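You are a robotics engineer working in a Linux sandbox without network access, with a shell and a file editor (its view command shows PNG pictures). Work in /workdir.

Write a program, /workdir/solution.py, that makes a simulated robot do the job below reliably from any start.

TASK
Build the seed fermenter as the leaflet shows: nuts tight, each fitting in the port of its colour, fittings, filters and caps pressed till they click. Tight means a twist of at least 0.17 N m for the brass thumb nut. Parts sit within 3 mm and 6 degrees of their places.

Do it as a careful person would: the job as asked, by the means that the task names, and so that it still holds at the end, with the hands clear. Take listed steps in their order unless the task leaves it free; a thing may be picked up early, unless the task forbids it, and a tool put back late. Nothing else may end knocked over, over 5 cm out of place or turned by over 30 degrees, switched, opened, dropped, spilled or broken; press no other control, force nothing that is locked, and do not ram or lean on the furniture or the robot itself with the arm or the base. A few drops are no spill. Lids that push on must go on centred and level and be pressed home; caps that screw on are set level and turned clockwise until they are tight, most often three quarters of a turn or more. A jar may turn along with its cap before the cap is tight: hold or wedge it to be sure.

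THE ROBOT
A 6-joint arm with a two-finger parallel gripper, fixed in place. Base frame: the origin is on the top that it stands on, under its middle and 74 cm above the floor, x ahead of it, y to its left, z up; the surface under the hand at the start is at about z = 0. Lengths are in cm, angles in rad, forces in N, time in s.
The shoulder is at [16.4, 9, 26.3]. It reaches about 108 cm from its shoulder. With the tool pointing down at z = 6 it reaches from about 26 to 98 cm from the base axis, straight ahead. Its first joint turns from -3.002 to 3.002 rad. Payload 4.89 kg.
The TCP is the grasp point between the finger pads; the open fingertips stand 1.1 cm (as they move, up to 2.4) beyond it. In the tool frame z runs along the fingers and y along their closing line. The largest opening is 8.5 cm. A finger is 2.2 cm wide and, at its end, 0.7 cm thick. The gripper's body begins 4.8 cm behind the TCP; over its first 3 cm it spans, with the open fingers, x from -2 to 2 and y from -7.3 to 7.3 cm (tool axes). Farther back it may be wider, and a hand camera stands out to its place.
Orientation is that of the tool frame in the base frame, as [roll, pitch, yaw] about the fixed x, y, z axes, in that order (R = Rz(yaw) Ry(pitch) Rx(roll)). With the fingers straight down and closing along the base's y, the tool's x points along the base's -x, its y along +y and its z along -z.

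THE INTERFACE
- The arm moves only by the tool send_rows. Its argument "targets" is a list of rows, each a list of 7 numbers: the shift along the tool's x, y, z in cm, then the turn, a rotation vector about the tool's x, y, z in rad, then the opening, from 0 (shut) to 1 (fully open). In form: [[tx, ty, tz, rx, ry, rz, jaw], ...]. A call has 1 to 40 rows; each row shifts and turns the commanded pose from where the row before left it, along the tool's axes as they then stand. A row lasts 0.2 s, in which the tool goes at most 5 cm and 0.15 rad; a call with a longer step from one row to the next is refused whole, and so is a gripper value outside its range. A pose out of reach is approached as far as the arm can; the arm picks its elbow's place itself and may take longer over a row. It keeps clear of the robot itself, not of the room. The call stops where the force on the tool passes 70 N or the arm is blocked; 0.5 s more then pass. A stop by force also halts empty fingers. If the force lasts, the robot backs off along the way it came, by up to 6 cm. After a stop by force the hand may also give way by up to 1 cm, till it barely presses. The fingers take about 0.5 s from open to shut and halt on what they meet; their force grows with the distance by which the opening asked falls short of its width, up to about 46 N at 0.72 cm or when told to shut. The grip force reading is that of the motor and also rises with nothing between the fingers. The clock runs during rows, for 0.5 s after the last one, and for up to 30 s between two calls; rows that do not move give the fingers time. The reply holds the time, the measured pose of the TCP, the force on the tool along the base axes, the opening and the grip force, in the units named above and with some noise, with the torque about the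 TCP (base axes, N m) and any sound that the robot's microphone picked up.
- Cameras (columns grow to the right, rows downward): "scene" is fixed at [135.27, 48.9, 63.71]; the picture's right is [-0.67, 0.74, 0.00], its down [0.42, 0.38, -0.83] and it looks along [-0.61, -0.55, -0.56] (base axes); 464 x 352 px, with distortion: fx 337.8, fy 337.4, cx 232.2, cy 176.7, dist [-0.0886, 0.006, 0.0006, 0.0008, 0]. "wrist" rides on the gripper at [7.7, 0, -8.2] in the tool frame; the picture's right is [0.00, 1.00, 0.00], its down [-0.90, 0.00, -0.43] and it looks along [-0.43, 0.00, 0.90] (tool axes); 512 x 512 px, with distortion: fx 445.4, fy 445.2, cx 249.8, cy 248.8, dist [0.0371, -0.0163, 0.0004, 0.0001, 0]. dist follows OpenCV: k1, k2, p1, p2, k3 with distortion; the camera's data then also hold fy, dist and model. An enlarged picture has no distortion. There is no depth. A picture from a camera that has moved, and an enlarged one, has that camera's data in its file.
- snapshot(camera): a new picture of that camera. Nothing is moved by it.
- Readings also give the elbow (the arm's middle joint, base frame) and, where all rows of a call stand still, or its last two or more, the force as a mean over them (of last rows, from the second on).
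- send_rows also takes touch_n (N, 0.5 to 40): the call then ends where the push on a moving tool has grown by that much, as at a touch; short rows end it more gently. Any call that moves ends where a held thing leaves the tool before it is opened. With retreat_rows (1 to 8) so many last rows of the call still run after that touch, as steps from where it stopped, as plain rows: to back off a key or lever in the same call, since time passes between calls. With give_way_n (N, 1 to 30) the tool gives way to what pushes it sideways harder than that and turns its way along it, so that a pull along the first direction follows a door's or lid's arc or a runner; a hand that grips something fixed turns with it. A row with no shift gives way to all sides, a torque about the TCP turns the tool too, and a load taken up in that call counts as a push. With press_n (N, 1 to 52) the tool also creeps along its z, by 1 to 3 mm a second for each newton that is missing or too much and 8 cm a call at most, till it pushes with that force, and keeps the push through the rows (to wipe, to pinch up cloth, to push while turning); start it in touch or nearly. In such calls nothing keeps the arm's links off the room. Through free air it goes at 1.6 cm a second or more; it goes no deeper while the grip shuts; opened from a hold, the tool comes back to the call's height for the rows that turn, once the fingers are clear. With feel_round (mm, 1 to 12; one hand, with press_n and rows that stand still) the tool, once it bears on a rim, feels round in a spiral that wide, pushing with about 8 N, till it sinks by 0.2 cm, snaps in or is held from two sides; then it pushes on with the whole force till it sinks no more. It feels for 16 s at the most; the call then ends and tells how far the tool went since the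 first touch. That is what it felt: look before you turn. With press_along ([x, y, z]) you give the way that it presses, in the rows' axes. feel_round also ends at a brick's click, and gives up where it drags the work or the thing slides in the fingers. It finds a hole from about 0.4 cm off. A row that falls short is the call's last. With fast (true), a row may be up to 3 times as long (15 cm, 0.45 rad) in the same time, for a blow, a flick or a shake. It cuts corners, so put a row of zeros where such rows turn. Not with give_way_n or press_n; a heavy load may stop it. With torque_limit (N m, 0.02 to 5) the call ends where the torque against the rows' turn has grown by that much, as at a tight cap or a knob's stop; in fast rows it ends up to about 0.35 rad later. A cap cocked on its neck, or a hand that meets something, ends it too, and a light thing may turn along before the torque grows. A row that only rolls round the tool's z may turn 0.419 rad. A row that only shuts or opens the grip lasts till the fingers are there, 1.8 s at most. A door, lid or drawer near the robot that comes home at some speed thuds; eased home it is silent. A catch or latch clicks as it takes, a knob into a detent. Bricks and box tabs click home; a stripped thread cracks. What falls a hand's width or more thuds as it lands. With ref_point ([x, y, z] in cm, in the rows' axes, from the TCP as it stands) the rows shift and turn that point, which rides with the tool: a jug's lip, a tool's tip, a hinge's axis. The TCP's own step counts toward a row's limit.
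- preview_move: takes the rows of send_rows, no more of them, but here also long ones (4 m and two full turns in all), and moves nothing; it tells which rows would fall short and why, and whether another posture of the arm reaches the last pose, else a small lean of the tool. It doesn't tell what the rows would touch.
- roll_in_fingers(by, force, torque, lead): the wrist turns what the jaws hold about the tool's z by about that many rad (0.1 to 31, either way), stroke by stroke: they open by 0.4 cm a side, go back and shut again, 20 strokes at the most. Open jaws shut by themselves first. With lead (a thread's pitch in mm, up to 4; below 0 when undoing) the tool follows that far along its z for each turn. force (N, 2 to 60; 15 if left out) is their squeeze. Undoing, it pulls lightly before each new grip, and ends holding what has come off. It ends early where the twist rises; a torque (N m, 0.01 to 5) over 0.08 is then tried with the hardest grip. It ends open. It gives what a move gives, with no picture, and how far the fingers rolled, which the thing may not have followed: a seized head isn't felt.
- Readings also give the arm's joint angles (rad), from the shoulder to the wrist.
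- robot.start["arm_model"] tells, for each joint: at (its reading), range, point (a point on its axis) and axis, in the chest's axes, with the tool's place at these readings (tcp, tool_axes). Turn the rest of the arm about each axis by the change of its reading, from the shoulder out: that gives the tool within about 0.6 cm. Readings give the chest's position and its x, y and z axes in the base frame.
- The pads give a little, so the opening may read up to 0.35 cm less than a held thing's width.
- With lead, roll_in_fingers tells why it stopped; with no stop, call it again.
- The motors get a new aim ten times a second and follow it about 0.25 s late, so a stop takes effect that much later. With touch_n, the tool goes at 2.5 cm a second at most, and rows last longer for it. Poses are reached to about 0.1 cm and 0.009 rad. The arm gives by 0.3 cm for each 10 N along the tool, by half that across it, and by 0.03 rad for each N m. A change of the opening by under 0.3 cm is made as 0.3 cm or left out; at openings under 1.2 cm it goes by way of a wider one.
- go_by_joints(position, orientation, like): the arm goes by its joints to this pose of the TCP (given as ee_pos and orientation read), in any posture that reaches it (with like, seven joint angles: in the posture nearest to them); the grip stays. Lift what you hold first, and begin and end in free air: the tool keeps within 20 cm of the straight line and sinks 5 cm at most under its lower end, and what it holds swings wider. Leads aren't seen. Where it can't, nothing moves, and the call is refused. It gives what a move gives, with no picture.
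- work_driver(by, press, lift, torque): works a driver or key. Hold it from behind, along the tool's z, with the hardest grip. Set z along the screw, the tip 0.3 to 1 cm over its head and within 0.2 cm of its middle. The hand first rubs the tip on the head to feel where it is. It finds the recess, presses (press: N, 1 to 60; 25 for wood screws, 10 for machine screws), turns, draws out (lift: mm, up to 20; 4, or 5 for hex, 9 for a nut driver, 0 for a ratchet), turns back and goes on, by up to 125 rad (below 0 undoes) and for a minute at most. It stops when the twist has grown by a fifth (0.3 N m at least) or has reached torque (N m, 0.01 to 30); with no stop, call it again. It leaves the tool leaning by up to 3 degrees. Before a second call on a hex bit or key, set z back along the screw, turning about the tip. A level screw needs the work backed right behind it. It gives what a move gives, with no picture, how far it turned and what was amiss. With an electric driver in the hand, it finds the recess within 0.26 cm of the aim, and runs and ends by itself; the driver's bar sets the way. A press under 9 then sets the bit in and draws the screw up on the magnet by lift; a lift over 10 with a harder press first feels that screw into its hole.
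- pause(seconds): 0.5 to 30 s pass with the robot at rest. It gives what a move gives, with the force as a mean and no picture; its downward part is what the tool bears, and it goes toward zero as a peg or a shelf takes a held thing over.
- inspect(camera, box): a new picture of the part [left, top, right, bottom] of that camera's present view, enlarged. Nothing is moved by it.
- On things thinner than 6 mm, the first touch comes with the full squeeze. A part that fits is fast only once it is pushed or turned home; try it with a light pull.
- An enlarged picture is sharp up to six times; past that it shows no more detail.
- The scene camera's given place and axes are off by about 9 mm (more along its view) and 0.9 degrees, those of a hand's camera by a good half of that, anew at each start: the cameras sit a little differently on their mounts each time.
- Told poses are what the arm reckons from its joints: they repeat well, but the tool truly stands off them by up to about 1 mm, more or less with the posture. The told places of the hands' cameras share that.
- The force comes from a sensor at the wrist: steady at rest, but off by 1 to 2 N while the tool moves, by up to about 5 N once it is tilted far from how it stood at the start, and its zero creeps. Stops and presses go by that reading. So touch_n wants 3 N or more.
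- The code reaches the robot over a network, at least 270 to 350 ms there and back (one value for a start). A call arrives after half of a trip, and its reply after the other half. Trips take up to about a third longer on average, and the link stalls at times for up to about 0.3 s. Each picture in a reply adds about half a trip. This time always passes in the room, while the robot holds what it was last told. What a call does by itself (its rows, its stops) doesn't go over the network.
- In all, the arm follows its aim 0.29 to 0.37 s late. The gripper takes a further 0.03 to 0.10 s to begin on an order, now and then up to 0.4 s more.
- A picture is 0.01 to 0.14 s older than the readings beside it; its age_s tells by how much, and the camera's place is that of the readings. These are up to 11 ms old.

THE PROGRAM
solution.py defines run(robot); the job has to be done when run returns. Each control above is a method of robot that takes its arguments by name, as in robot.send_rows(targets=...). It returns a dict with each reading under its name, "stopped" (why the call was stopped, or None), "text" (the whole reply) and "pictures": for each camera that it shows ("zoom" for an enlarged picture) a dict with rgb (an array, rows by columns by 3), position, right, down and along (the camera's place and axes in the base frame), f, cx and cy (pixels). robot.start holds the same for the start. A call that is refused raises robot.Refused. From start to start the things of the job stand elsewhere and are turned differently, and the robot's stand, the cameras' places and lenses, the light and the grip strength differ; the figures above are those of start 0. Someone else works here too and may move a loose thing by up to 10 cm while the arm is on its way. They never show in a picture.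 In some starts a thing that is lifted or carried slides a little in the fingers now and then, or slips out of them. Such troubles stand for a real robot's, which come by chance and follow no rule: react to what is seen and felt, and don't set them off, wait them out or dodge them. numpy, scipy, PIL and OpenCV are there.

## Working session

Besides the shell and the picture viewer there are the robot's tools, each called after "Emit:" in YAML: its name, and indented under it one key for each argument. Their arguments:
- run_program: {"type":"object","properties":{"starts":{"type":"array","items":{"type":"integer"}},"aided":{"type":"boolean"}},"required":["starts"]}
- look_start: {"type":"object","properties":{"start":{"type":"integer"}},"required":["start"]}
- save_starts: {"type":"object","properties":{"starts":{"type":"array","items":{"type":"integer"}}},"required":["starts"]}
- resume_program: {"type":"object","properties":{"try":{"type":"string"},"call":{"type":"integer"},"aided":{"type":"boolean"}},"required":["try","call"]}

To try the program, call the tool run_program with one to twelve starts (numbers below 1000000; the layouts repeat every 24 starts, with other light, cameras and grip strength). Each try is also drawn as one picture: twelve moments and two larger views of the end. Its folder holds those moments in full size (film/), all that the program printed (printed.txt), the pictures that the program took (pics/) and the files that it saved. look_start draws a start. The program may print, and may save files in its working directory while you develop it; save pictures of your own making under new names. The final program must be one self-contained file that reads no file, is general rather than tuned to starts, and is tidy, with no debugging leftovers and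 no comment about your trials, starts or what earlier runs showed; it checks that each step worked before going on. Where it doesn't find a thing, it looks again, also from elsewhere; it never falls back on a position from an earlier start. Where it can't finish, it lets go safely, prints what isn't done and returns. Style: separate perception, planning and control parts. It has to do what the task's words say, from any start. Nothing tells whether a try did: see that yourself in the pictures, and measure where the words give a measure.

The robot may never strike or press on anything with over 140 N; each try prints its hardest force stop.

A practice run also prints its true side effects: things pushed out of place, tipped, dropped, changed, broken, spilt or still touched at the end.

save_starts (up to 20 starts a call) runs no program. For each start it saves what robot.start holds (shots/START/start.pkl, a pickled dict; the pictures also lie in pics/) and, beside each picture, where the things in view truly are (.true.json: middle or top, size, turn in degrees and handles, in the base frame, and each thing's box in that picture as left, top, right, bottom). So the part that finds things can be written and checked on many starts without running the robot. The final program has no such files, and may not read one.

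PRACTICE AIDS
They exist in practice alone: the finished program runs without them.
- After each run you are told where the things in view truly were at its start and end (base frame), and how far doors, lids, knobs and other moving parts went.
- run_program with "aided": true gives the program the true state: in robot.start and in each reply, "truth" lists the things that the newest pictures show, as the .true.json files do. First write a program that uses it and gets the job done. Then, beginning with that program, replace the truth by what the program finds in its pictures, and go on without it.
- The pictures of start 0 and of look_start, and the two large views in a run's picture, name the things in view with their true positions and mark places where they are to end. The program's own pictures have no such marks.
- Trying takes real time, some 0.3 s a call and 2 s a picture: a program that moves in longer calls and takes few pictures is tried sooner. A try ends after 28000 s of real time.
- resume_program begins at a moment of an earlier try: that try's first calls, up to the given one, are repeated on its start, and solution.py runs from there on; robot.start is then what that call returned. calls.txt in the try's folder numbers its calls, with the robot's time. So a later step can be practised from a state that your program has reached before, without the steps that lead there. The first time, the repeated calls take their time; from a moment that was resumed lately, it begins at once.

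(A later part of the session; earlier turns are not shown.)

```bash
cd /workdir; cat src/p5_job.py
```

```text
# ------------------------------------------------------------------------------------------------
# Finding and following the things
# ------------------------------------------------------------------------------------------------

STATIONS = [((73, -1), 0.0, 0.3), ((99, 0), 0.0, 0.3), ((52, -1), 0.0, 0.25), ((48, -20), -1.57, 0.2),
            ((45, 8), -1.57, 0.1), ((80, 10), -1.57, 0.1), ((104, 8), 0.0, 0.4), ((104, -10), 0.0, 0.4),
            ((72, -12), -1.57, 0.3), ((32, 0), 3.14, 0.2), ((60, 6), 1.57, 0.2)]
CALIBRATION_VIEWS = [(PLATE, 24, 2.7, 0.1), (PLATE, 34, 1.5, 0.3), (PLATE, 24, 0.0, 0.5), (PLATE, 36, 0.0, 0.1),
                     (PLATE, 24, -1.5, 0.4), (PLATE, 32, -2.7, 0.1),
                     (VESSEL, 32, -2.1, 0.44), (VESSEL, 36, 0.0, 0.44), (VESSEL, 32, 2.1, 0.44)]


class Workshop:
    """Keeps track of where the things are, and takes the hand to them."""

    def __init__(self, robot):
        self.arm = Arm(robot)
        self.eye = Eye(robot.start['pictures']['wrist'], self.arm)
        self.things = [Thing(kind) for kind in (*ALL_PARTS, RACK)]
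        self.planner = Planner(Linkage(robot.start), self.things)
        self.load = None

    @property
    def base(self):
        """The part by which the fermenter is best seen."""
        return self.thing(PLATE if self.thing(PLATE).mounted else VESSEL)

    def thing(self, kind):
        return next(thing for thing in self.things if thing.kind is kind)

    def near(self, thing, reach=12):
        """The other things that may hide this one."""
        return [other for other in self.things if other is not thing and other.pose is not None
                and norm((other.pose - thing.pose)[:2, 3]) < reach + other.kind.radius]

    def travel(self, goal):
        """Goes to the pose by a clear way; if the arm does not get there, it comes back."""
        arm, way = self.arm, [self.arm.pose]
        for _ in range(3):
            path = self.planner.route(arm.pose, goal, arm.opening, self.load)
            stopped = arm.follow(path)
            self.check_grip()
            if stopped:
                raise Trouble(f'the arm was stopped on its way: {stopped}')
            if norm((arm.pose - goal)[:3, 3]) < 0.5 and norm(turn_between(arm.pose, goal)) < 0.03:
                return
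            way += path[:np.argmin([norm(pose - arm.pose) for pose in path])]
        arm.follow(way[::-1])
        raise Trouble('the arm does not get there')

    def face(self, point, distance, yaw, slant):
        self.travel(self.planner.viewpoint(point, distance, yaw, slant, self.arm.opening, self.load))

    def look_at(self, thing, margin=0.8):
        kind = thing.kind
        size = kind.reach if thing.leans else np.hypot(kind.radius, (kind.top - max(kind.bottom, 0)) / 3)
        return self.eye.look(thing.middle, size + margin)

    def identify(self, kind, position):
        """Looks closely at the place. Returns a thing of this kind as it best fits there, and how well it does."""
        thing = Thing(kind, upright(position))
        view, others = self.look_at(thing, 1.0 + 0.25 * kind.radius), self.near(thing)
        span, slack = 0.6 + 0.25 * kind.radius, max(0.12 * kind.radius, 0.3)
        spread = (3, 3, slack, 0.003, 0.003, 0.3 * bool(kind.period))
        fits = [self.eye.fit(kind.shape, upright(position, yaw), [view], spread, (span, span, 0, 0, 0, 0.2), others)
                for yaw in ((0, 0.35, 0.7) if kind is PLATE else (0,))]
        pose, quality = max(fits, key=lambda fit: fit[1])
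        if kind.period:
            pose = self.eye.orient(kind, pose, view, others)
            pose, quality = self.eye.fit(kind.shape, pose, [view], spread, (0.3, 0.3, slack, 0, 0, 0.05), others,
                                         widths=slack * np.array([0.2, 0.13, 0.08, 0.05]))
        thing.pose = self.eye.stood_up(pose, view, position[2])
        return thing, quality * min(self.eye.colour_share(view, pose, kind.patch, kind.colour, others) / 0.45, 1)

    def is_explained(self, view, point):
        """Whether the top of a thing that is already known lies on the line of sight through the point."""
        eye = self.eye.camera(view)[:3, 3]
        for thing in self.things:
            if thing.pose is not None and thing.kind is not RACK:
                face = apply(thing.pose, thing.kind.patch[2] * UP)
                if norm(eye + (point - eye) * (face - eye)[2] / (point - eye)[2] - face) < 0.85 * thing.kind.radius + 0.3:
                    return True
        return False

    def rack_slots(self):
        """The places where a fitting may hang: in line with the two probes, whose colours are unmistakable."""
        rack, first, second = (self.thing(kind).pose for kind in (RACK, ACIDITY_PROBE, OXYGEN_PROBE))
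        if rack is not None:
            return [apply(rack, (step * RACK_PITCH, 0, RACK_TOP)) for step in range(-3, 4)]
        if first is None or second is None:
            return []
        along = unit((second - first)[:3, 3])
        return [first[:3, 3] + step * RACK_PITCH * along for step in sorted(range(-5, 7), key=lambda step: abs(step - 2))]

    def note_rack(self):
        """Notes where the rack stands, from the fittings that hang in it."""
        hanging = np.array([thing.pose[:2, 3] for thing in self.things if thing.kind.rest])
        along = np.linalg.svd(hanging - hanging.mean(0))[2][0]
        self.thing(RACK).pose = upright((*hanging.mean(0), self.eye.bench), np.arctan2(along[1], along[0]))
        for thing in self.things:
            thing.slot = thing.pose if thing.kind.rest else None

    def stations(self, wanted):
        """Places to look at, with the yaw and slant of the view: the bench all over, and the rack once it turns up."""
        seen = 0
        for (x, y), yaw, slant in STATIONS:
            yield (x, y, 0.0), yaw, slant
            hanging = [thing.pose[:3, 3] for thing in wanted if thing.kind.rest and thing.pose is not None]
            if len(hanging) > seen and any(thing.kind.rest and thing.pose is None for thing in wanted):
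                seen = len(hanging)
                yield np.mean(hanging, 0), -1.57, 0.2

    def survey(self, wanted):
        """Looks over the bench, from one place after another, till the wanted things are found."""
        feet = {thing: thing.pose[2, 3] if thing.mounted else self.eye.bench + thing.kind.rest for thing in wanted}
        guesses = {thing: [] for thing in wanted}
        for thing in wanted:
            thing.pose = None
        for point, yaw, slant in self.stations(wanted):
            self.face(np.array(point), 46 - 0.6 * point[2], yaw, slant)
            view = self.eye.look()
            self.eye.note_bench(view)
            for thing in wanted:
                if thing.pose is None:
                    guesses[thing] += self.search_view(view, thing, feet[thing])
            if all(thing.pose is not None for thing in wanted):
                return
        for thing in wanted:
            if thing.pose is None and guesses[thing]:
                thing.pose = max(guesses[thing], key=lambda guess: guess[0])[1]
        if any(thing.pose is None for thing in wanted):
            raise Lost('not found: ' + ', '.join(thing.kind.name for thing in wanted if thing.pose is None))

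    def search_view(self, view, thing, foot):
        """Gives the thing its pose if the view surely shows it. Returns the less sure finds as (quality, pose)."""
        kind, eye, guesses = thing.kind, self.eye, []
        places = [place for place in self.rack_slots()
                  if kind.rest and eye.colour_share(view, upright(place), kind.patch, kind.colour) > 0.15]
        if not kind.rest or kind in (ACIDITY_PROBE, OXYGEN_PROBE) or self.thing(RACK).pose is not None:
            places += eye.spot(view, kind, foot)
        places = [place for place in places if eye.sees(view, place, kind.radius)
                  and not self.is_explained(view, place + kind.patch[2] * UP)]
        for place in places[:3]:
            found, quality = self.identify(kind, place)
            if quality > GOOD_FIT and not self.is_explained(view, apply(found.pose, kind.patch[2] * UP)):
                guesses.append((quality, found.pose))
                if quality > SURE_FIT or kind is VESSEL:
                    thing.pose = found.pose
                    break
        return guesses

    def landings(self, view, ray, kind):
        """Where the heart of a part that is seen along this ray may be: at the first thing on it, or as low as there is room."""
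        eye, above = self.eye.camera(view)[:3, 3], min(kind.radius, 1.2)
        balls = beads(eye, eye + ray * (self.eye.bench + above - eye[2]) / min(ray[2], -0.1), above, 150)
        gaps = np.min([thing.gaps(balls) for thing in self.things if thing.pose is not None and thing.kind.radius > 3]
                      + [np.ones(len(balls))], 0)
        first, last = balls[np.argmax(np.r_[gaps[:-1] < 0, True]), :3], balls[gaps > -0.8 * above][-1, :3]
        return [first] + [last] * int(norm(last - first) > 2)

    def settled(self, kind, pose):
        """The pose, set straight if it is that of a part standing on the bench or hanging in the rack."""
        foot = self.eye.bench + kind.rest
        if Thing(kind, pose).leans or abs(pose[2, 3] - foot) > 0.5:
            return pose
        return upright((*pose[:2, 3], foot), yaw_of(pose))

    def examine(self, kind, pose, view):
        """Looks from two more sides at what the view shows in this pose. Returns its true pose, if it is of this kind."""
        eye, shape, others = self.eye, kind.whole or kind.shape, self.near(Thing(kind, pose))
        views, poses = [view], [pose]
        along = np.arctan2(pose[1, 2], pose[0, 2])

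        def refit(pose, widths):
            lean = 0.1 if Thing(kind, pose).leans else 0.01
            return eye.fit(shape, pose, views, (1, 1, 1, lean, lean, 0.1), None, others, widths=widths)

        def worth(pose):
            return eye.evidence(shape, pose, views, others) * (1 if Thing(kind, pose).leans else 1.1)

        for yaw in (along + 0.3, along + np.pi - 0.3) if abs(pose[2, 2]) < 0.7 else (2.1, -2.1):
            heart = apply(poses[0], kind.heart)
            self.face(heart, 22 + kind.reach, yaw, 0.7)
            views.insert(0, eye.look(heart, kind.reach + 1.5))
            poses = [eye.fit(shape, pose, views, (1, 1, 2, 0.03, 0.03, 0.1), (0, 0, 2.5 / len(views), 0, 0, 0), others,
                             eye.sight_axes(views[1], heart), heart, (0.15, 0.1, 0.06, 0.04))[0] for pose in poses[:4]]
            poses += eye.attitudes(kind, apply(max(poses, key=worth), kind.heart), views[0], others)[:4]
            poses.sort(key=lambda pose: -eye.evidence(shape, pose, views[:1], others))
        pose = max((refit(pose, (0.2, 0.1, 0.06, 0.04))[0] for pose in poses), key=worth)
        if kind is PLATE:
            pose = eye.orient(kind, pose, view, others)
        pose, quality = refit(pose, (0.06, 0.04, 0.03))
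        pose = self.settled(kind, pose)
        is_sure = quality > max(kind.least_fit + 0.05, FAIR_FIT)
        return pose if is_sure and self.planner.can_rest(Thing(kind, pose), eye.bench) else None

    def hunt(self, thing):
        """Looks over the bench, from the thing's last place outward, for a loose thing that may lie any way up."""
        eye, kind, tried = self.eye, thing.kind, []
        if thing.pose is not None:
            thing.pose, thing.last_seen = None, thing.middle[:2]
        known = [other for other in self.things if other.pose is not None]
        stations = sorted([(thing.last_seen, 0.0, 0.2)] + STATIONS, key=lambda station: norm(station[0] - thing.last_seen))
        for place, yaw, slant in stations:
            self.face(np.r_[place, 0], 46, yaw, slant)
            view, finds = eye.look(), []
            eye.note_bench(view)
            points = [point for ray in eye.strays(view, kind, known) for point in self.landings(view, ray, kind)]
            points = [point for point in points if self.planner.is_on_bench(point) and eye.sees(view, point, kind.radius)
                      and sum(norm(point - other) < 1.5 for other in tried) < 2]
            for point in points[:4]:
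                tried.append(point)
                close, others = eye.look(point, kind.reach + 1.5), self.near(Thing(kind, frame(point)))
                pose = eye.attitudes(kind, point, close, others)[0]
                finds.append((eye.evidence(kind.whole or kind.shape, pose, [close], others), pose, close))
            for worth, pose, close in sorted(finds, key=lambda find: -find[0]):
                if worth > 8 and thing.pose is None:
                    thing.pose = self.examine(kind, pose, close)
            if thing.pose is not None:
                return
        raise Lost(f'the {kind.name} is not found')

    def find_again(self, thing):
        """Looks for a thing that is not where it was; if it is mounted, all the fermenter has gone with it."""
        if not thing.mounted:
            return self.hunt(thing)
        poses, change = {rider: rider.pose for rider in self.things if rider.mounted}, np.eye(4)
        for rider in poses.keys() - {thing}:
            rider.pose = None
        try:
            self.survey([thing])
            change = levelled(thing.pose) @ inverse(levelled(poses[thing]))
        finally:
            for rider, pose in poses.items():
                rider.pose = change @ pose

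    def calibrate(self):
        """Finds the two large parts, and from their sight and a touch how the camera sits on the hand.

        Returns the port of each fitting.
        """
        plate, vessel = self.thing(PLATE), self.thing(VESSEL)
        self.survey([vessel, plate])
        views = {PLATE: [], VESSEL: []}
        for kind, distance, yaw, slant in CALIBRATION_VIEWS:
            self.face(self.thing(kind).middle, distance, yaw, slant)
            views[kind].append(self.look_at(self.thing(kind), 1.5))
        (plate.pose,), _ = self.eye.calibrate([(plate, views[PLATE])], 3.0)
        plate.pose = self.eye.key(PLATE, plate.pose, views[PLATE])
        vessel.pose = self.eye.key(VESSEL, moved(vessel.pose, plate.pose[2, 3] * UP), views[VESSEL])
        (plate.pose, vessel.pose), quality = self.eye.calibrate([(plate, views[PLATE]), (vessel, views[VESSEL])], 0.5)
        if quality < GOOD_FIT:
            raise Trouble('the camera could not be calibrated')
        ports = self.read_ports(views[PLATE])
        error = self.touch_top(vessel, SPINDLE_TOP)
        self.arm.shift(2 * UP)
        self.arm.grip(FULL_OPENING)
        if abs(error) > 0.45:
            raise Trouble('the spindle is not felt where it is seen')
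        self.eye.mount[2, 3] -= error
        plate.pose, vessel.pose = moved(plate.pose, error * UP), moved(vessel.pose, error * UP)
        self.eye.bench = (plate.pose[2, 3] + vessel.pose[2, 3]) / 2
        return ports

    def touch_top(self, thing, height):
        """Sets the shut fingers on the thing's top, at this height on its axis. Returns how much higher they found it."""
        arm = self.arm
        arm.grip(0)
        pose = self.planner.stance(apply(thing.pose, (height + fingertip(0)) * UP), 0, [thing], arm.roll)
        self.travel(moved(pose, 1.5 * UP))
        arm.settle(moved(pose, 0.5 * UP))
        arm.follow([moved(pose, -0.6 * UP)], 0.1, touch_n=3)
        return (arm.pose - pose)[2, 3]

    def read_ports(self, views):
        """The port of each fitting, by the colours round the ports."""
        plate = self.thing(PLATE)
        shares = [[sum(self.eye.colour_share(view, plate.pose @ frame((x, y, 0)), (0.8, 1.17, PLATE_THICKNESS), kind.colour)
                       for view in views) for x, y in PORTS] for kind in PORT_FITTINGS]
        return {PORT_FITTINGS[row]: PORTS[column] for row, column in zip(*linear_sum_assignment(shares, maximize=True))}

    def remeasure(self, thing, views, span=0.0, height=0.1, lean=0.0):
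        """Fits a thing anew: to the newest view alone, which must show it, and then to all."""
        kind, others = thing.kind, self.near(thing)
        lean = 0.03 if thing.leans else lean
        spread = (2, 2, height, lean, lean, 0.2 * bool(kind.period or thing.leans))
        pose, quality = self.eye.fit(thing.shape, thing.pose, views[-1:], spread,
                                     (span, span, 0, 0, 0, 0.1) if span else None, others)
        if quality < kind.least_fit:
            raise Missing(thing)
        if len(views) > 1:
            pose, _ = self.eye.fit(thing.shape, pose, views, spread, None, others)
        change = levelled(pose) @ inverse(levelled(thing.pose))
        for other in self.things:
            if thing.mounted and other.mounted:
                other.pose = change @ other.pose
        thing.pose = pose

    def gauge(self, thing, seat, view):
        """The pose on its seat, at any height, that best fits the part, and how well it does."""
        kind, others = thing.kind, self.near(thing)
        play = 0.05 + 0.01 * kind.radius ** 2
        spread = (play, play, 0.5, 0.02, 0.02, 0.2 * bool(kind.period))
        start = self.eye.orient(kind, seat.pose, view, others) if 0 < kind.period < 6 else seat.pose
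        fits = [self.eye.fit(kind.shape, start @ frame(height * UP), [view], spread, (0.1, 0.1, 0.15, 0, 0, 0.05), others)
                for height in np.arange(-0.25, min(seat.entry, 1.3), 0.25)]
        return max(((pose, quality * (seat.height(pose) > -0.45)) for pose, quality in fits), key=lambda fit: fit[1])

    def sits_down(self, thing, seat, allowance):
        """Whether a part that was put on its seat stands within the allowance of it; looks from other sides if in doubt."""
        def is_down():
            return seat.height(thing.pose) + thing.kind.radius * norm(lean_of(thing.pose)) < allowance

        expected, fits = seat.pose @ frame(min(allowance, 0.6) * UP), []
        for yaw in (None, 0.0, 2.1, -2.1):
            thing.pose = expected
            if yaw is not None:
                self.face(thing.middle, 22, yaw, 0.45)
            thing.pose, quality = self.gauge(thing, seat, self.look_at(thing, 1.0))
            if quality > SURE_FIT and is_down():
                return True
            fits.append((thing.pose, quality))
        thing.pose, quality = max(fits, key=lambda fit: fit[1])
        if quality < thing.kind.least_fit:
            thing.pose = expected
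            raise Missing(thing)
        return is_down()

    def is_on_seat(self, thing, seat):
        """Whether a thing that left the fingers close over its seat has landed on it."""
        let_go_at = thing.pose
        if let_go_at is None or norm((let_go_at - seat.pose)[:2, 3]) > 1.5:
            return False
        try:
            thing.mounted = self.sits_down(thing, seat, max(min(seat.entry, 1.5) - 0.2, 0.3))
        except Missing:
            thing.pose = let_go_at
        return thing.mounted

    def check_grip(self):
        """Raises Missing if the fingers have lost their load."""
        if self.load and self.arm.opening < self.load[0].kind.width - 0.6:
            (thing, held), self.load = self.load, None
            thing.pose = self.arm.pose @ held
            raise Missing(thing)

    def measure_load(self):
        """Fits the held thing, which may have slid or turned in the fingers. Tells whether the picture shows it."""
        self.check_grip()
        thing, held = self.load
        kind, thing.pose = thing.kind, self.arm.pose @ held
        view = self.eye.look(apply(thing.pose, (kind.bottom + kind.top) / 2 * UP),
                             np.hypot(kind.radius, (kind.top - kind.bottom) / 3) + 0.6)
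        pose, quality = self.eye.fit_held(kind, view, held)
        if quality > kind.least_fit:
            thing.pose, self.load = pose, (thing, inverse(view.tool) @ pose)
        return quality > kind.least_fit
```

```bash
cd /workdir; cat src/p6_build.py
```

```text
# ------------------------------------------------------------------------------------------------
# The job
# ------------------------------------------------------------------------------------------------

NUT_TORQUES = (0.35, 0.35, 0.35, 0.25)
SEATED = 0.3
ATTEMPTS = 6


class Builder:
    """Puts the parts in their places, in the leaflet's order."""

    def __init__(self, robot):
        self.shop = Workshop(robot)
        self.arm, self.eye, self.planner = self.shop.arm, self.shop.eye, self.shop.planner
        self.rest_pose = self.arm.pose
        self.ports = self.taken_from = None
        self.astray = []

    def steps(self):
        """The leaflet, as (what is done, the part, its seat)."""
        thing = self.shop.thing
        vessel, plate = thing(VESSEL), thing(PLATE)

        def on(holder, height, entry, x=0.0, y=0.0):
            return Seat(holder, frame((x, y, height)), entry)

        nuts = [(nut, on(vessel, NUT_SEAT, STUD_TOP - NUT_SEAT, *stud))
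                for nut, stud in zip([other for other in self.shop.things if other.kind is NUT], STUDS)]
        return [
            *[(self.thread_on, thing(kind), on(vessel, COLLAR + height, SPINDLE_TOP - COLLAR - height))
              for kind, height in ((TURBINE, 0), (SLEEVE, 2.4), (IMPELLER, 4.4))],
            (self.click_in, thing(SPINDLE_CAP), on(vessel, COLLAR + 6.9, 0.7)),
            (self.lay_on, thing(SEAL), on(vessel, RIM - 0.6, 0.6)),
            (self.lay_on, plate, on(vessel, POST_TOP, STUD_TOP - POST_TOP)),
            *[(self.set_nut, *nut) for nut in nuts],
            *[(self.run_down, *nut) for nut in nuts],
            *[(self.tighten, *nut) for nut in (3 * nuts[::-1])[:-1]],
            *[(self.click_in, thing(kind), on(plate, PLATE_THICKNESS, -kind.bottom, *self.ports[kind]))
              for kind in PORT_FITTINGS],
            (self.click_in, thing(CONDENSER), on(plate, BOSS_TOP, 1.2)),
            *[(self.click_in, thing(kind), on(thing(holder), holder.top - 0.9, 0.9))
              for kind, holder in ((SAMPLE_CAP, SAMPLE_PIPE), (INLET_FILTER, SPARGER), (EXHAUST_FILTER, CONDENSER))]]

    # Taking a part to its seat

    def choose_grasp(self, part, seat):
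        """The tool's pose in the part's frame that suits both ends best. Turns the seat to match.

        A part that cannot be taken as it lies is first stood up, or drawn to where there is room for that.
        """
        for _ in range(6):
            choice = self.planner.grasp(part, seat.pose, self.hand_heights(part, seat), self.arm.roll)
            if choice:
                seat.local = seat.local @ upright((0, 0, 0), choice[1])
                return choice[0]
            if part.kind.wall or not self.stand_up(part):
                self.drag(part)
            if not part.hangs:
                self.astray.append(part)
                self.recover()
        raise Trouble(f'the {part.kind.name} does not stay upright')

    @staticmethod
    def hand_heights(part, seat):
        """The heights over its seat that the hand takes a part through."""
        lowest = 0.0 if seat.entry < 3 or part.kind.rest else max(seat.entry - 3.8, 0)
        return lowest, lowest + 1.5, seat.entry + HOVER

    def stand_up(self, part):
        """Turns a fallen part upright, or part of the way: a fitting into its slot, any other on a free place.

        Tells whether there was a way to do so.
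        """
        choice = self.planner.upturn(part, self.eye.bench)
        if choice:
            self.pick(part, choice[0])
            self.set_down(choice[1])
        return bool(choice)

    def drag(self, part):
        arm, choice = self.arm, None if part.hangs else self.planner.drag(part)
        if choice is None:
            raise Missing(part, 'cannot be reached')
        pose, shift = choice
        arm.grip(0)
        self.shop.travel(moved(pose, 2 * UP))
        arm.settle(moved(pose, 0.7 * UP))
        arm.follow([moved(pose, -0.6 * UP)], 0.15, touch_n=3)
        arm.follow([moved(arm.pose, -0.12 * UP), moved(arm.pose, shift - 0.12 * UP)], 0.4, touch_n=12)
        arm.shift(2 * UP, 1.0)

    def pick(self, part, grasp):
        shop, arm, kind = self.shop, self.arm, part.kind
        arm.grip(kind.width + 2 * PLAY)
        over = part.highest - pad_corners(part.pose @ grasp, kind.width)[:, 2].min() + 0.6
        shop.travel(moved(part.pose @ grasp, APPROACH * UP))
        views = [shop.look_at(part, 1.2)]
        shop.remeasure(part, views, 1.0)
        arm.settle(moved(part.pose @ grasp, min(over, APPROACH - 1) * UP))
        if arm.follow([part.pose @ grasp], 0.4, touch_n=6):
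            raise Missing(part)
        views.append(shop.look_at(part, 0.5))
        shop.remeasure(part, views, 0.3, 0.3)
        arm.grip(0)
        if abs(arm.opening - kind.width + 0.15) > 0.4:
            raise Missing(part)
        held, pose = inverse(views[-1].tool) @ part.pose, arm.pose
        held[1, 3] = inverse(grasp)[1, 3]
        shop.load, self.taken_from = (part, held), part.pose
        stopped = arm.shift(2.5 * UP, 0.5, touch_n=12)
        shop.check_grip()
        if stopped:
            arm.follow([pose], 0.5, touch_n=20)
            shop.load = None
            raise Missing(part, 'does not come up')
        if part.hangs:
            arm.shift((-1 - kind.bottom) * UP, 1.0)
        shop.measure_load()

    def set_down(self, pose):
        """Sets the load down in about this pose, in the rack or where it can lie."""
        shop, (part, held) = self.shop, self.shop.load
        pose = self.planner.resting_place(part, held, pose, self.eye.bench)
        if Thing(part.kind, pose).hangs:
            slot = Seat(Thing(RACK, pose), np.eye(4), -part.kind.bottom)
            shop.travel(self.tool_over(slot, slot.entry + HOVER))
            self.line_up(slot)
            self.insert(slot, 0.3)
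        else:
            shop.travel(moved(pose @ inverse(held), HOVER * UP))
            shop.measure_load()
            self.arm.settle(moved(pose @ inverse(shop.load[1]), UP))
        self.arm.follow([moved(pose @ inverse(shop.load[1]), -0.4 * UP)], 0.2, touch_n=4)
        self.let_go()
        part.pose = shop.settled(part.kind, part.pose)

    def tool_over(self, seat, height):
        """The tool's pose that holds the load this high over the seat."""
        return seat.pose @ frame(height * UP) @ inverse(self.shop.load[1])

    def load_height(self, seat):
        self.shop.check_grip()
        return seat.height(self.arm.pose @ self.shop.load[1])

    def line_up(self, seat):
        """Brings the load just over the seat, till a picture shows the two in line."""
        part = self.shop.load[0]
        for _ in range(3):
            self.arm.settle(self.tool_over(seat, seat.entry + 0.6))
            if not self.shop.measure_load():
                raise Trouble(f'the {part.kind.name} is not seen in the hand')
            error = inverse(seat.pose) @ part.pose
            if norm(apply(error, part.kind.bottom * UP)[:2]) < 0.07 and norm(lean_of(error)) < 0.012:
                break

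    def check_hold(self, seat, grasp):
        """Raises Trouble if the load has turned in the fingers so that the hand no longer has room at the seat."""
        part, held = self.shop.load
        if norm(turn_between(np.eye(4), grasp @ held)) > 0.1 and self.planner.room_over(
                self.tool_over(seat, 0), self.hand_heights(part, seat), part.kind.width + 0.8, (part,)) < 0:
            raise Trouble(f'the {part.kind.name} has turned in the fingers')

    def fetch(self, part, seat):
        """Picks the part up and lines it up over its seat. The plate would hide the vessel, which is seen first."""
        shop = self.shop
        if part.kind is PLATE:
            shop.face(shop.base.middle, 30, 0.0, 0.3)
            shop.remeasure(shop.base, [shop.look_at(shop.base)], 1.0)
        grasp = self.choose_grasp(part, seat)
        self.pick(part, grasp)
        self.check_hold(seat, grasp)
        shop.travel(self.tool_over(seat, seat.entry + HOVER))
        shop.measure_load()
        self.check_hold(seat, grasp)
        if part.kind is not PLATE:
            mouth = apply(seat.pose, (seat.entry + part.kind.bottom - 1) * UP)
            is_bare = not any(thing.mounted and thing.kind.rest for thing in shop.things)
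            lean = 0.02 * (shop.base.kind is PLATE and is_bare)
            shop.remeasure(shop.base, [self.eye.look(mouth, 3), self.eye.look()], 1.0, 0.1, lean)
        self.line_up(seat)

    def lower(self, seat, height, touch=6):
        """Lowers the load to this height over the seat, or till it touches. Returns the height that it got to."""
        now = self.load_height(seat)
        is_over = now > seat.entry + 0.3
        goal = self.tool_over(seat, height) if is_over else moved(self.arm.pose, (height - now) * seat.pose[:3, 2])
        self.arm.follow([goal], 0.2 if now - height < 3.2 else 0.4, touch_n=touch)
        return self.load_height(seat)

    def insert(self, seat, height, most=12):
        """Lowers the load to this height over the seat.

        Where it catches, the hand yields, then feels for the hole, and then pushes, with this force at most.
        """
        arm, caught_at, tries = self.arm, np.inf, 0
        arm.clicked = False
        for _ in range(7):
            now = self.load_height(seat)
            if now > height + 0.2 and not arm.clicked:
                now = self.lower(seat, height)
            if now < height + 0.2 or arm.clicked:
                return
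            caught_at, tries = now, 0 if now < caught_at - 0.3 else tries + 1
            if tries > 3:
                break
            if tries % 2:
                arm.feel_in()
            else:
                arm.press(most if tries else 12, min(now - height - 0.15, 0.3))
        arm.shift((seat.entry + 1 - self.load_height(seat)) * UP, 1.0)
        raise Trouble(f'the {self.shop.load[0].kind.name} does not go into its place')

    def let_go(self):
        part, held = self.shop.load
        self.shop.load, part.pose = None, self.arm.pose @ held
        self.arm.grip(part.kind.width + 0.8)
        self.arm.shift(APPROACH * UP, 1.5)

    def check_seated(self, part, seat, allowance=SEATED):
        part.mounted = False
        part.mounted = self.shop.sits_down(part, seat, allowance)
        if not part.mounted:
            raise Trouble(f'the {part.kind.name} does not sit down')

    # The kinds of step

    def thread_on(self, part, seat):
        """Takes a part down the spindle as far as the hand goes into the vessel, and lets it slide home."""
        if not part.mounted:
            self.fetch(part, seat)
            self.insert(seat, seat.entry - 0.8)
            stack = [self.shop.thing(kind) for kind in (TURBINE, SLEEVE, IMPELLER)]
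            heights = np.arange(self.load_height(seat) - 0.2, 0, -0.2)
            clear = [self.planner.room_over(self.tool_over(seat, height), [0], part.kind.width + 0.8, stack) > 0.3
                     for height in heights] + [False]
            if clear[0]:
                self.lower(seat, heights[np.argmin(clear) - 1], 8)
            self.let_go()
        self.check_seated(part, seat)

    def lay_on(self, part, seat):
        if not part.mounted:
            self.fetch(part, seat)
            if seat.entry > 1:
                self.insert(seat, seat.entry - 0.8)
                self.insert(seat, 0.5)
            self.lower(seat, -0.2, 5)
            self.let_go()
        self.check_seated(part, seat)

    def click_in(self, part, seat):
        """Presses a part home: in the grip as far as that holds, and then from above."""
        arm, snug = self.arm, np.clip(seat.entry - 0.65, 0.2, 0.5)
        if not part.mounted:
            self.fetch(part, seat)
            if seat.entry > 3:
                self.insert(seat, seat.entry - 0.8)
            self.insert(seat, snug, 26)
            arm.press(26)
            self.let_go()
            self.check_seated(part, seat, SEATED if arm.clicked else SEATED + snug + 0.1)
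        if not arm.clicked:
            self.press_from_above(part)
            self.check_seated(part, seat)
        if not arm.clicked:
            raise Trouble(f'the {part.kind.name} does not click')

    def press_from_above(self, part):
        self.shop.touch_top(part, part.kind.top)
        self.arm.press(52)
        self.arm.shift(2 * UP)
        self.arm.grip(part.kind.width + 0.8)

    def set_nut(self, nut, seat):
        if not nut.mounted:
            self.fetch(nut, seat)
            self.insert(seat, 0.6)
            self.let_go()
        self.check_seated(nut, seat, 0.8)

    def spin(self, nut, seat, strokes):
        """Turns the nut by so many long strokes with a light grip, or till it resists."""
        arm, shop = self.arm, self.shop
        if not nut.mounted:
            self.set_nut(nut, seat)
        arm.grip(NUT.width + 0.9)
        shop.travel(self.planner.stance(nut.middle + APPROACH * UP, arm.opening, [nut], -WRIST_SWING))
        shop.remeasure(shop.base, [self.eye.look()], 0.5, 0.1, 0.02)
        arm.twist(-WRIST_SWING - arm.roll)
        place = apply(seat.pose, seat.height(nut.pose) * UP + holding(NUT, 0, 0, 0)[:3, 3])
        pose = frame(place, heading(yaw_of(arm.pose @ frame(axes=DOWNWARD))))
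        arm.settle(moved(pose, 1.6 * UP))
        if arm.follow([pose], 0.4, touch_n=6):
            raise Trouble('the fingers do not get round a nut')
        for _ in range(strokes):
            arm.grip(NUT.width - 0.2)
            stopped = arm.twist(2 * WRIST_SWING, THREAD_PITCH, torque_limit=0.08)
            arm.grip(NUT.width + 0.9)
            if stopped and 'left the tool' not in stopped:
                return
            arm.twist(-WRIST_SWING - arm.roll)

    def run_down(self, nut, seat):
        """Brings a nut down to just over the plate, which one nut alone would tip."""
        for _ in range(2):
            self.spin(nut, seat, round((seat.height(nut.pose) - 0.12) / THREAD_PITCH))
            self.arm.shift(APPROACH * UP)
            self.check_seated(nut, seat, 0.8)
            if seat.height(nut.pose) < SEATED:
                break

    def tighten(self, nut, seat):
        """Tightens a nut. That draws the plate down and may ease the others, so they take turns several times."""
        self.spin(nut, seat, 6)
        is_tight = any(self.arm.tighten(torque) for torque in NUT_TORQUES)
        self.arm.shift(APPROACH * UP)
        self.shop.remeasure(self.shop.base, [self.eye.look()], 0.5, 0.1, 0.02)
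        self.check_seated(nut, seat, 0.8)
        if not is_tight or seat.height(nut.pose) > SEATED:
            raise Trouble('a nut does not get tight')

    # Going through the job

    def free_hand(self):
        """Lifts the hand clear, and puts what it holds back where it was taken from."""
        shop, arm = self.shop, self.arm
        shop.check_grip()
        if shop.load:
            arm.shift(max(3, 1.5 - shop.load[0].kind.bottom) * UP, 1.0)
            self.set_down(self.taken_from)
        else:
            arm.grip(min(max(arm.opening, 1.5) + 0.8, FULL_OPENING))
            arm.shift(APPROACH * UP, 1.5)

    def recover(self, part=None, seat=None):
        """Frees the hand, and looks again for whatever has gone astray: first on its seat, if it was let go there."""
        self.free_hand()
        while self.astray:
            self.arm.grip(FULL_OPENING)
            if self.astray[0] is not part:
                self.shop.find_again(self.astray[0])
            elif not self.shop.is_on_seat(part, seat):
                self.shop.find_again(part)
                part.mounted = seat.holds(part.pose)
            self.astray.pop(0)

    def attempt(self, action, *arguments):
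        for number in range(1, ATTEMPTS + 1):
            try:
                if number > 1:
                    self.recover(*arguments)
                return action(*arguments)
            except Trouble as trouble:
                if isinstance(trouble, Lost) or number == ATTEMPTS:
                    raise
                if isinstance(trouble, Missing) and trouble.thing not in self.astray:
                    self.astray.append(trouble.thing)

    def prepare(self):
        """Calibrates the camera, reads the colours of the ports and finds all the parts."""
        self.arm.grip(FULL_OPENING)
        if self.ports is None:
            self.ports = self.shop.calibrate()
            self.shop.thing(VESSEL).mounted = True
        self.shop.survey([thing for thing in self.shop.things if thing.pose is None and thing.kind is not RACK])
        self.shop.note_rack()

    def build(self):
        steps = None
        try:
            self.attempt(self.prepare)
            steps = self.steps()
            while steps:
                self.attempt(*steps[0])
                steps.pop(0)
            print('The fermenter is built.')
        except (Trouble, ArithmeticError, ValueError, cv2.error) as trouble:
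            left = ', '.join(dict.fromkeys(part.kind.name for _, part, _ in steps)) if steps else 'all parts'
            print(f'Stopped, as {trouble}. Not done: {left}.')
        try:
            self.free_hand()
            self.shop.travel(moved(self.rest_pose, 5 * UP))
        except Trouble as trouble:
            print(f'The hand could not be taken clear: {trouble}.')


def run(robot):
    Builder(robot).build()
```

```bash
cd /workdir; cat lgd.sh; cat lg.sh; cat x5.py; cat dev2.py; cat t10.py; ls runs | tail -12
```

```text
#!/bin/bash
cd /workdir
W=200 ./lg.sh $1 'DROPPED|DONE|FAILED|TROUBLE|EXAMINE|UPTURN|DRAG|END' | sed -E 's/\|[0-9]+\]/]/; s/!! TROUBLE/!!/; s/ is not where it was/ gone/' | python3 -c "
import sys,re
out=[];cur=[];ok=[]
for l in sys.stdin:
    l=l.strip()
    if l.startswith('##'): out.append(l); continue
    if 'DROPPED' in l: cur=[l]; continue
    if ' gone' in l and len(cur)==1: continue
    cur.append(l)
    if 'DONE' in l or 'FAILED' in l or 'END' in l:
        if 'DONE' in l and not any(w in c for c in cur for w in ('!!','DRAG','None')): ok.append(l.split()[-1]+str(sum('UPTURN' in c for c in cur)))
        else:
            seen=set()
            for c in cur:
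                k=re.sub(r'[-0-9. ]+','',c)
                if k in seen or (len(seen)>7 and 'DONE' not in c and 'FAILED' not in c): continue
                seen.add(k); out.append(re.sub(r'array','',c)[:125])
        if 'END' in l: out.append('ok: '+' '.join(ok)); ok=[]
        cur=[]
print('\n'.join(out))
"
#!/bin/bash
# lg.sh run[_start] [grep pattern] : compact log
cd /workdir; r=${1%%_*}; s=${1#*_}; [ "$s" = "$1" ] && s='*'
for d in runs/$(printf %03d $r)_start$s; do echo "## $d"
sed -E "s/\[?'[^']*so far[^']*'\]?//" $d/log.txt | grep -E "${2:-.}"  | sed -E 's/ +/ /g; s/\[ /[/g; s/ \]/]/g' | cut -c1-${W:-230}; done
# full build (without running the nuts down) in which each part is dropped once on its way
shop, arm, eye, P = job.shop, job.arm, job.eye, job.planner
def main(job=job, shop=shop, arm=arm, P=P):
    rng = np.random.default_rng(CFG.get('seed', 0)); armed = set(); travel = shop.travel
    def dropping(goal):
        if shop.load and shop.load[0] in armed:
            part, held = shop.load; armed.discard(part)
            path = P.route(arm.pose, goal, arm.opening, shop.load)
            ks = [i for i, p in enumerate(path) if i >= 1 and (part.kind not in (TURBINE, SLEEVE, IMPELLER, SPINDLE_CAP) or norm((p - shop.thing(VESSEL).pose)[:2, 3]) > 8)] or [1]
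            k = ks[int(len(ks) * rng.uniform(0.1, 0.6))]
            def send(rows, **o):
                rows = list(rows)
                while len(rows) > 40: Arm.send(arm, rows[:20]); rows = rows[20:]
                return arm.note(arm.call('send_rows', targets=[[*map(float, r), 0.0 if i < len(rows) - 2 else 0.6] for i, r in enumerate(rows)]))
            arm.send = send; arm.follow(path[:k + 1]); del arm.send
            log('DROPPED', part.kind.name, (arm.pose @ held)[:3, 3].round(1), '%d/%d' % (k, len(path))); arm.grip(0); shop.check_grip()
        return travel(goal)
    shop.travel = dropping
    job.attempt(job.prepare); failed = set()
    for action, part, seat in job.steps():
        if action in (job.run_down, job.tighten) or seat.holder in failed or (failed and part.kind in (SLEEVE, IMPELLER, SPINDLE_CAP)):
            DEV['step'] += 1
            if action not in (job.run_down, job.tighten): failed.add(part)
            continue
        if rng.uniform() < CFG.get('share', {}).get(part.kind.name, 1): armed.add(part)
        try: job.attempt(action, part, seat); log('DONE', part.kind.name)
        except Trouble as t:
            log('FAILED', part.kind.name, t, truth_of(part.kind)); failed.add(part)
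            try: job.free_hand()
            except Trouble: shop.load = None
            job.astray.clear(); arm.grip(FULL_OPENING)
            if shop.base.pose is None: return
main()
import pickle,glob,time,os,sys,json
import numpy as np,cv2
np.set_printoptions(suppress=True,linewidth=200,precision=3)
for f in sorted(glob.glob('/workdir/src/p[0-9]*.py')): exec(compile(open(f).read(),f,'exec'))
def last(k=1): return sorted(glob.glob('/workdir/runs/*'))[-k]
def rundir(run=None): return last() if run is None else glob.glob('/workdir/runs/%03d_*'%run)[0] if isinstance(run,int) else '/workdir/runs/%03d_start%d'%run if isinstance(run,tuple) else run
def load(run=None): return pickle.load(open(rundir(run)+'/shots.pkl','rb'))
def show(ims,cols=4,size=400,out='/workdir/v/a.png',labels=None):
    rows=(len(ims)+cols-1)//cols
    M=np.zeros((rows*size,cols*size,3),np.uint8)
    for k,i in enumerate(ims):
        if isinstance(i,dict): i=i['rgb']
        if hasattr(i,'rgb'): i=i.rgb
        s=size/max(i.shape[:2]); i=cv2.resize(np.ascontiguousarray(i),None,fx=s,fy=s,interpolation=cv2.INTER_AREA if s<1 else cv2.INTER_CUBIC)[:size,:size].copy()
        if labels: cv2.putText(i,str(labels[k]),(3,14),0,0.45,(255,255,0),1)
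        M[k//cols*size:k//cols*size+i.shape[0],k%cols*size:k%cols*size+i.shape[1]]=i
    cv2.imwrite(out,M[...,::-1])
def overlay(eye,shape,pose,view,others=()):
    s=Sight(view,shape,lambda x:np.linalg.inv(eye.camera(view))@pose,eye.veil(view,others))
    im=cv2.resize(view.rgb,None,fx=2,fy=2,interpolation=cv2.INTER_CUBIC)
    if s.linearise(np.zeros(1)):
        o,w=s.offsets(0.02)
        for u,o,w,sc in zip(s.at,o,w,s.scale):
            cv2.circle(im,tuple(np.round((u*2+0.5)*8).astype(int)),20,(0,255,0) if w>0.3 and abs(o)<max(1.3/sc,0.02) else (255,0,255),-1,cv2.LINE_AA,3)
    return im
def _all(path):
    out=[]
    with open(path,'rb') as f:
        while True:
            try: out.append(pickle.load(f))
            except EOFError: return out
def views(run=None):
    V={}
    for d in _all(rundir(run)+'/views.pkl'):
        v=View.__new__(View); vars(v).update(d); v.tensors={}; V[v.n]=v
    return V
def fits(run=None): return _all(rundir(run)+'/fits.pkl')
KIND={k.name:k for k in (*ALL_PARTS,RACK)}
def eye_for(v):
    e=Eye.__new__(Eye); e.mount=v.mount; e.bench=v.bench; e.bench_colour=v.bench_colour; return e
def show_fits(run,ns,cols=4,size=480):
    V=views(run); ims=[];L=[]
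    for n in ns:
        F=[f for f in fits(run) if n in f['views'] and f['name'] in KIND]; v=V[n]
        if not F: ims.append(v.rgb); L.append(str(n)); continue
        f=F[-1] if len(F)<4 else max(F,key=lambda f:f['q']); e=eye_for(v); e.mount=f['mount']
        ims.append(overlay(e,KIND[f['name']].whole if f.get('whole') else KIND[f['name']].shape,f['pose'],v,[Thing(KIND[k],p) for k,p in f['others']])); L.append('%d %s %.2f'%(n,f['name'],f['q']))
    show(ims,cols,size,labels=L)
def job_at(run,call):
    st=pickle.load(open(rundir(run)+'/ck%04d.pkl'%call,'rb'))
    class R: start=st['start']
    s=Builder(R)
    for t, d in zip(s.shop.things, st['things']): vars(t).update(d)
    vars(s.eye).update(st['eye']); vars(s.arm).update(st['arm'])
    s.ports = {k: st['ports'][k.name] for k in PORT_FITTINGS}
    s.shop.load = st['load'] and (s.shop.things[st['load'][0]], st['load'][1])
    return s
from dev2 import *
def some(run,ns):
    V={}
    with open(rundir(run)+'/views.pkl','rb') as f:
        while len(V)<len(ns):
            try: d=pickle.load(f)
            except EOFError: break
            if d['n'] in ns: v=View.__new__(View); vars(v).update(d); v.tensors={}; V[v.n]=v
    return V
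if __name__=='__main__':
    ims=[];L=[]
    for s,n in eval(sys.argv[1]):
        v=some((27,s),[n])[n]; F=[f for f in fits((27,s)) if f['views']==[n]]; e=eye_for(v)
        for f in (F[0],max(F,key=lambda f:f['q'])):
            k=KIND[f['name']]; ims.append(overlay(e,k.whole or k.shape,f['pose'],v)); L.append('%d %d %.2f'%(s,n,f['q']))
    show(ims,4,480,labels=L)
034_start5
034_start6
035_start0
035_start1
035_start2
035_start3
035_start4
035_start5
035_start6
035_start7
035_start8
035_start9
```

```bash
cd /workdir; ./lgd.sh 35_6 | cut -c1-220 | head -120
```

```text
## runs/035_start6
[516] DROPPED blanking bung [61.6 -6.8 20.3] 6/13
[530] EXAMINE blanking bung [62.6 -12.3 0.7] lean 89 low -0.13 q 0.66 [('black blanking bung', [62.2, -11.8, 0.9], 90)]
[530] UPTURN blanking bung None
[530] DRAG blanking bung (([62.77 , -12.152, 4.123]), ([0. , 0.276, -0.961]), ([0.695, -3.939, 0.])) 2s
[625] EXAMINE blanking bung None q 0.44 [('black blanking bung', [62.1, -12.8, 0.8], 90)]
[703] !! the arm does not get there
[730] !! the blanking bung gone
[857] !! the blanking bung does not stay upright
[974] FAILED blanking bung the head plate gone [('black blanking bung', [68.5, -2.2, 18.9], 1)]
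[1010] DROPPED acidity probe [47.5 -34.7 25.9] 6/26
[1021] EXAMINE acidity probe [45.1 -34.7 0.8] lean 88 low -0.17 q 0.75 [('red acidity probe', [41.3, -33.4, 0.8], 88)]
[1021] UPTURN acidity probe (0, 0, '[89.4 -9.8 0.9] lean 88 low -0.03')
[1097] !! the acidity probe does not go into its place
[1203] FAILED acidity probe the acidity probe does not go into its place [('red acidity probe', [34.9, -13.5, 16.3], 1)]
[1222] DROPPED oxygen probe [51.5 -9.9 27.] 2/12
[1234] EXAMINE oxygen probe [51.5 -9.9 11.1] lean 0 low 1.02 q 0.79 [('blue oxygen probe', [51.6, -9.9, 7.1], 0)]
[1248] !! the head plate gone
[1293] DONE oxygen probe
[1360] DROPPED air sparger [39.3 -15.3 32.6] 8/24
[1371] EXAMINE air sparger [46.1 -23. 0.7] lean 90 low -0.14 q 0.56 [('green air sparger', [42.5, -21.0, 0.9], 90)]
[1371] UPTURN air sparger (-20, 70, '[29.9 -14.1 11.6] lean 0 low 0.82')
[1402] !! the air sparger does not go into its place
[1419] !! the air sparger gone
[1529] FAILED air sparger the air sparger does not go into its place [('green air sparger', [30.3, -13.7, 16.9], 0)]
[1606] !! the condenser gone
[1619] EXAMINE condenser None q 0.08 []
[1706] !! the condenser is not found
[1706] FAILED condenser the condenser is not found []
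[1780] END real 9206s
ok: turbine0 sleeve0 impeller0 cap2 ring0 plate0 nut0 nut0 nut0 sensor0 pipe0 cap1
```

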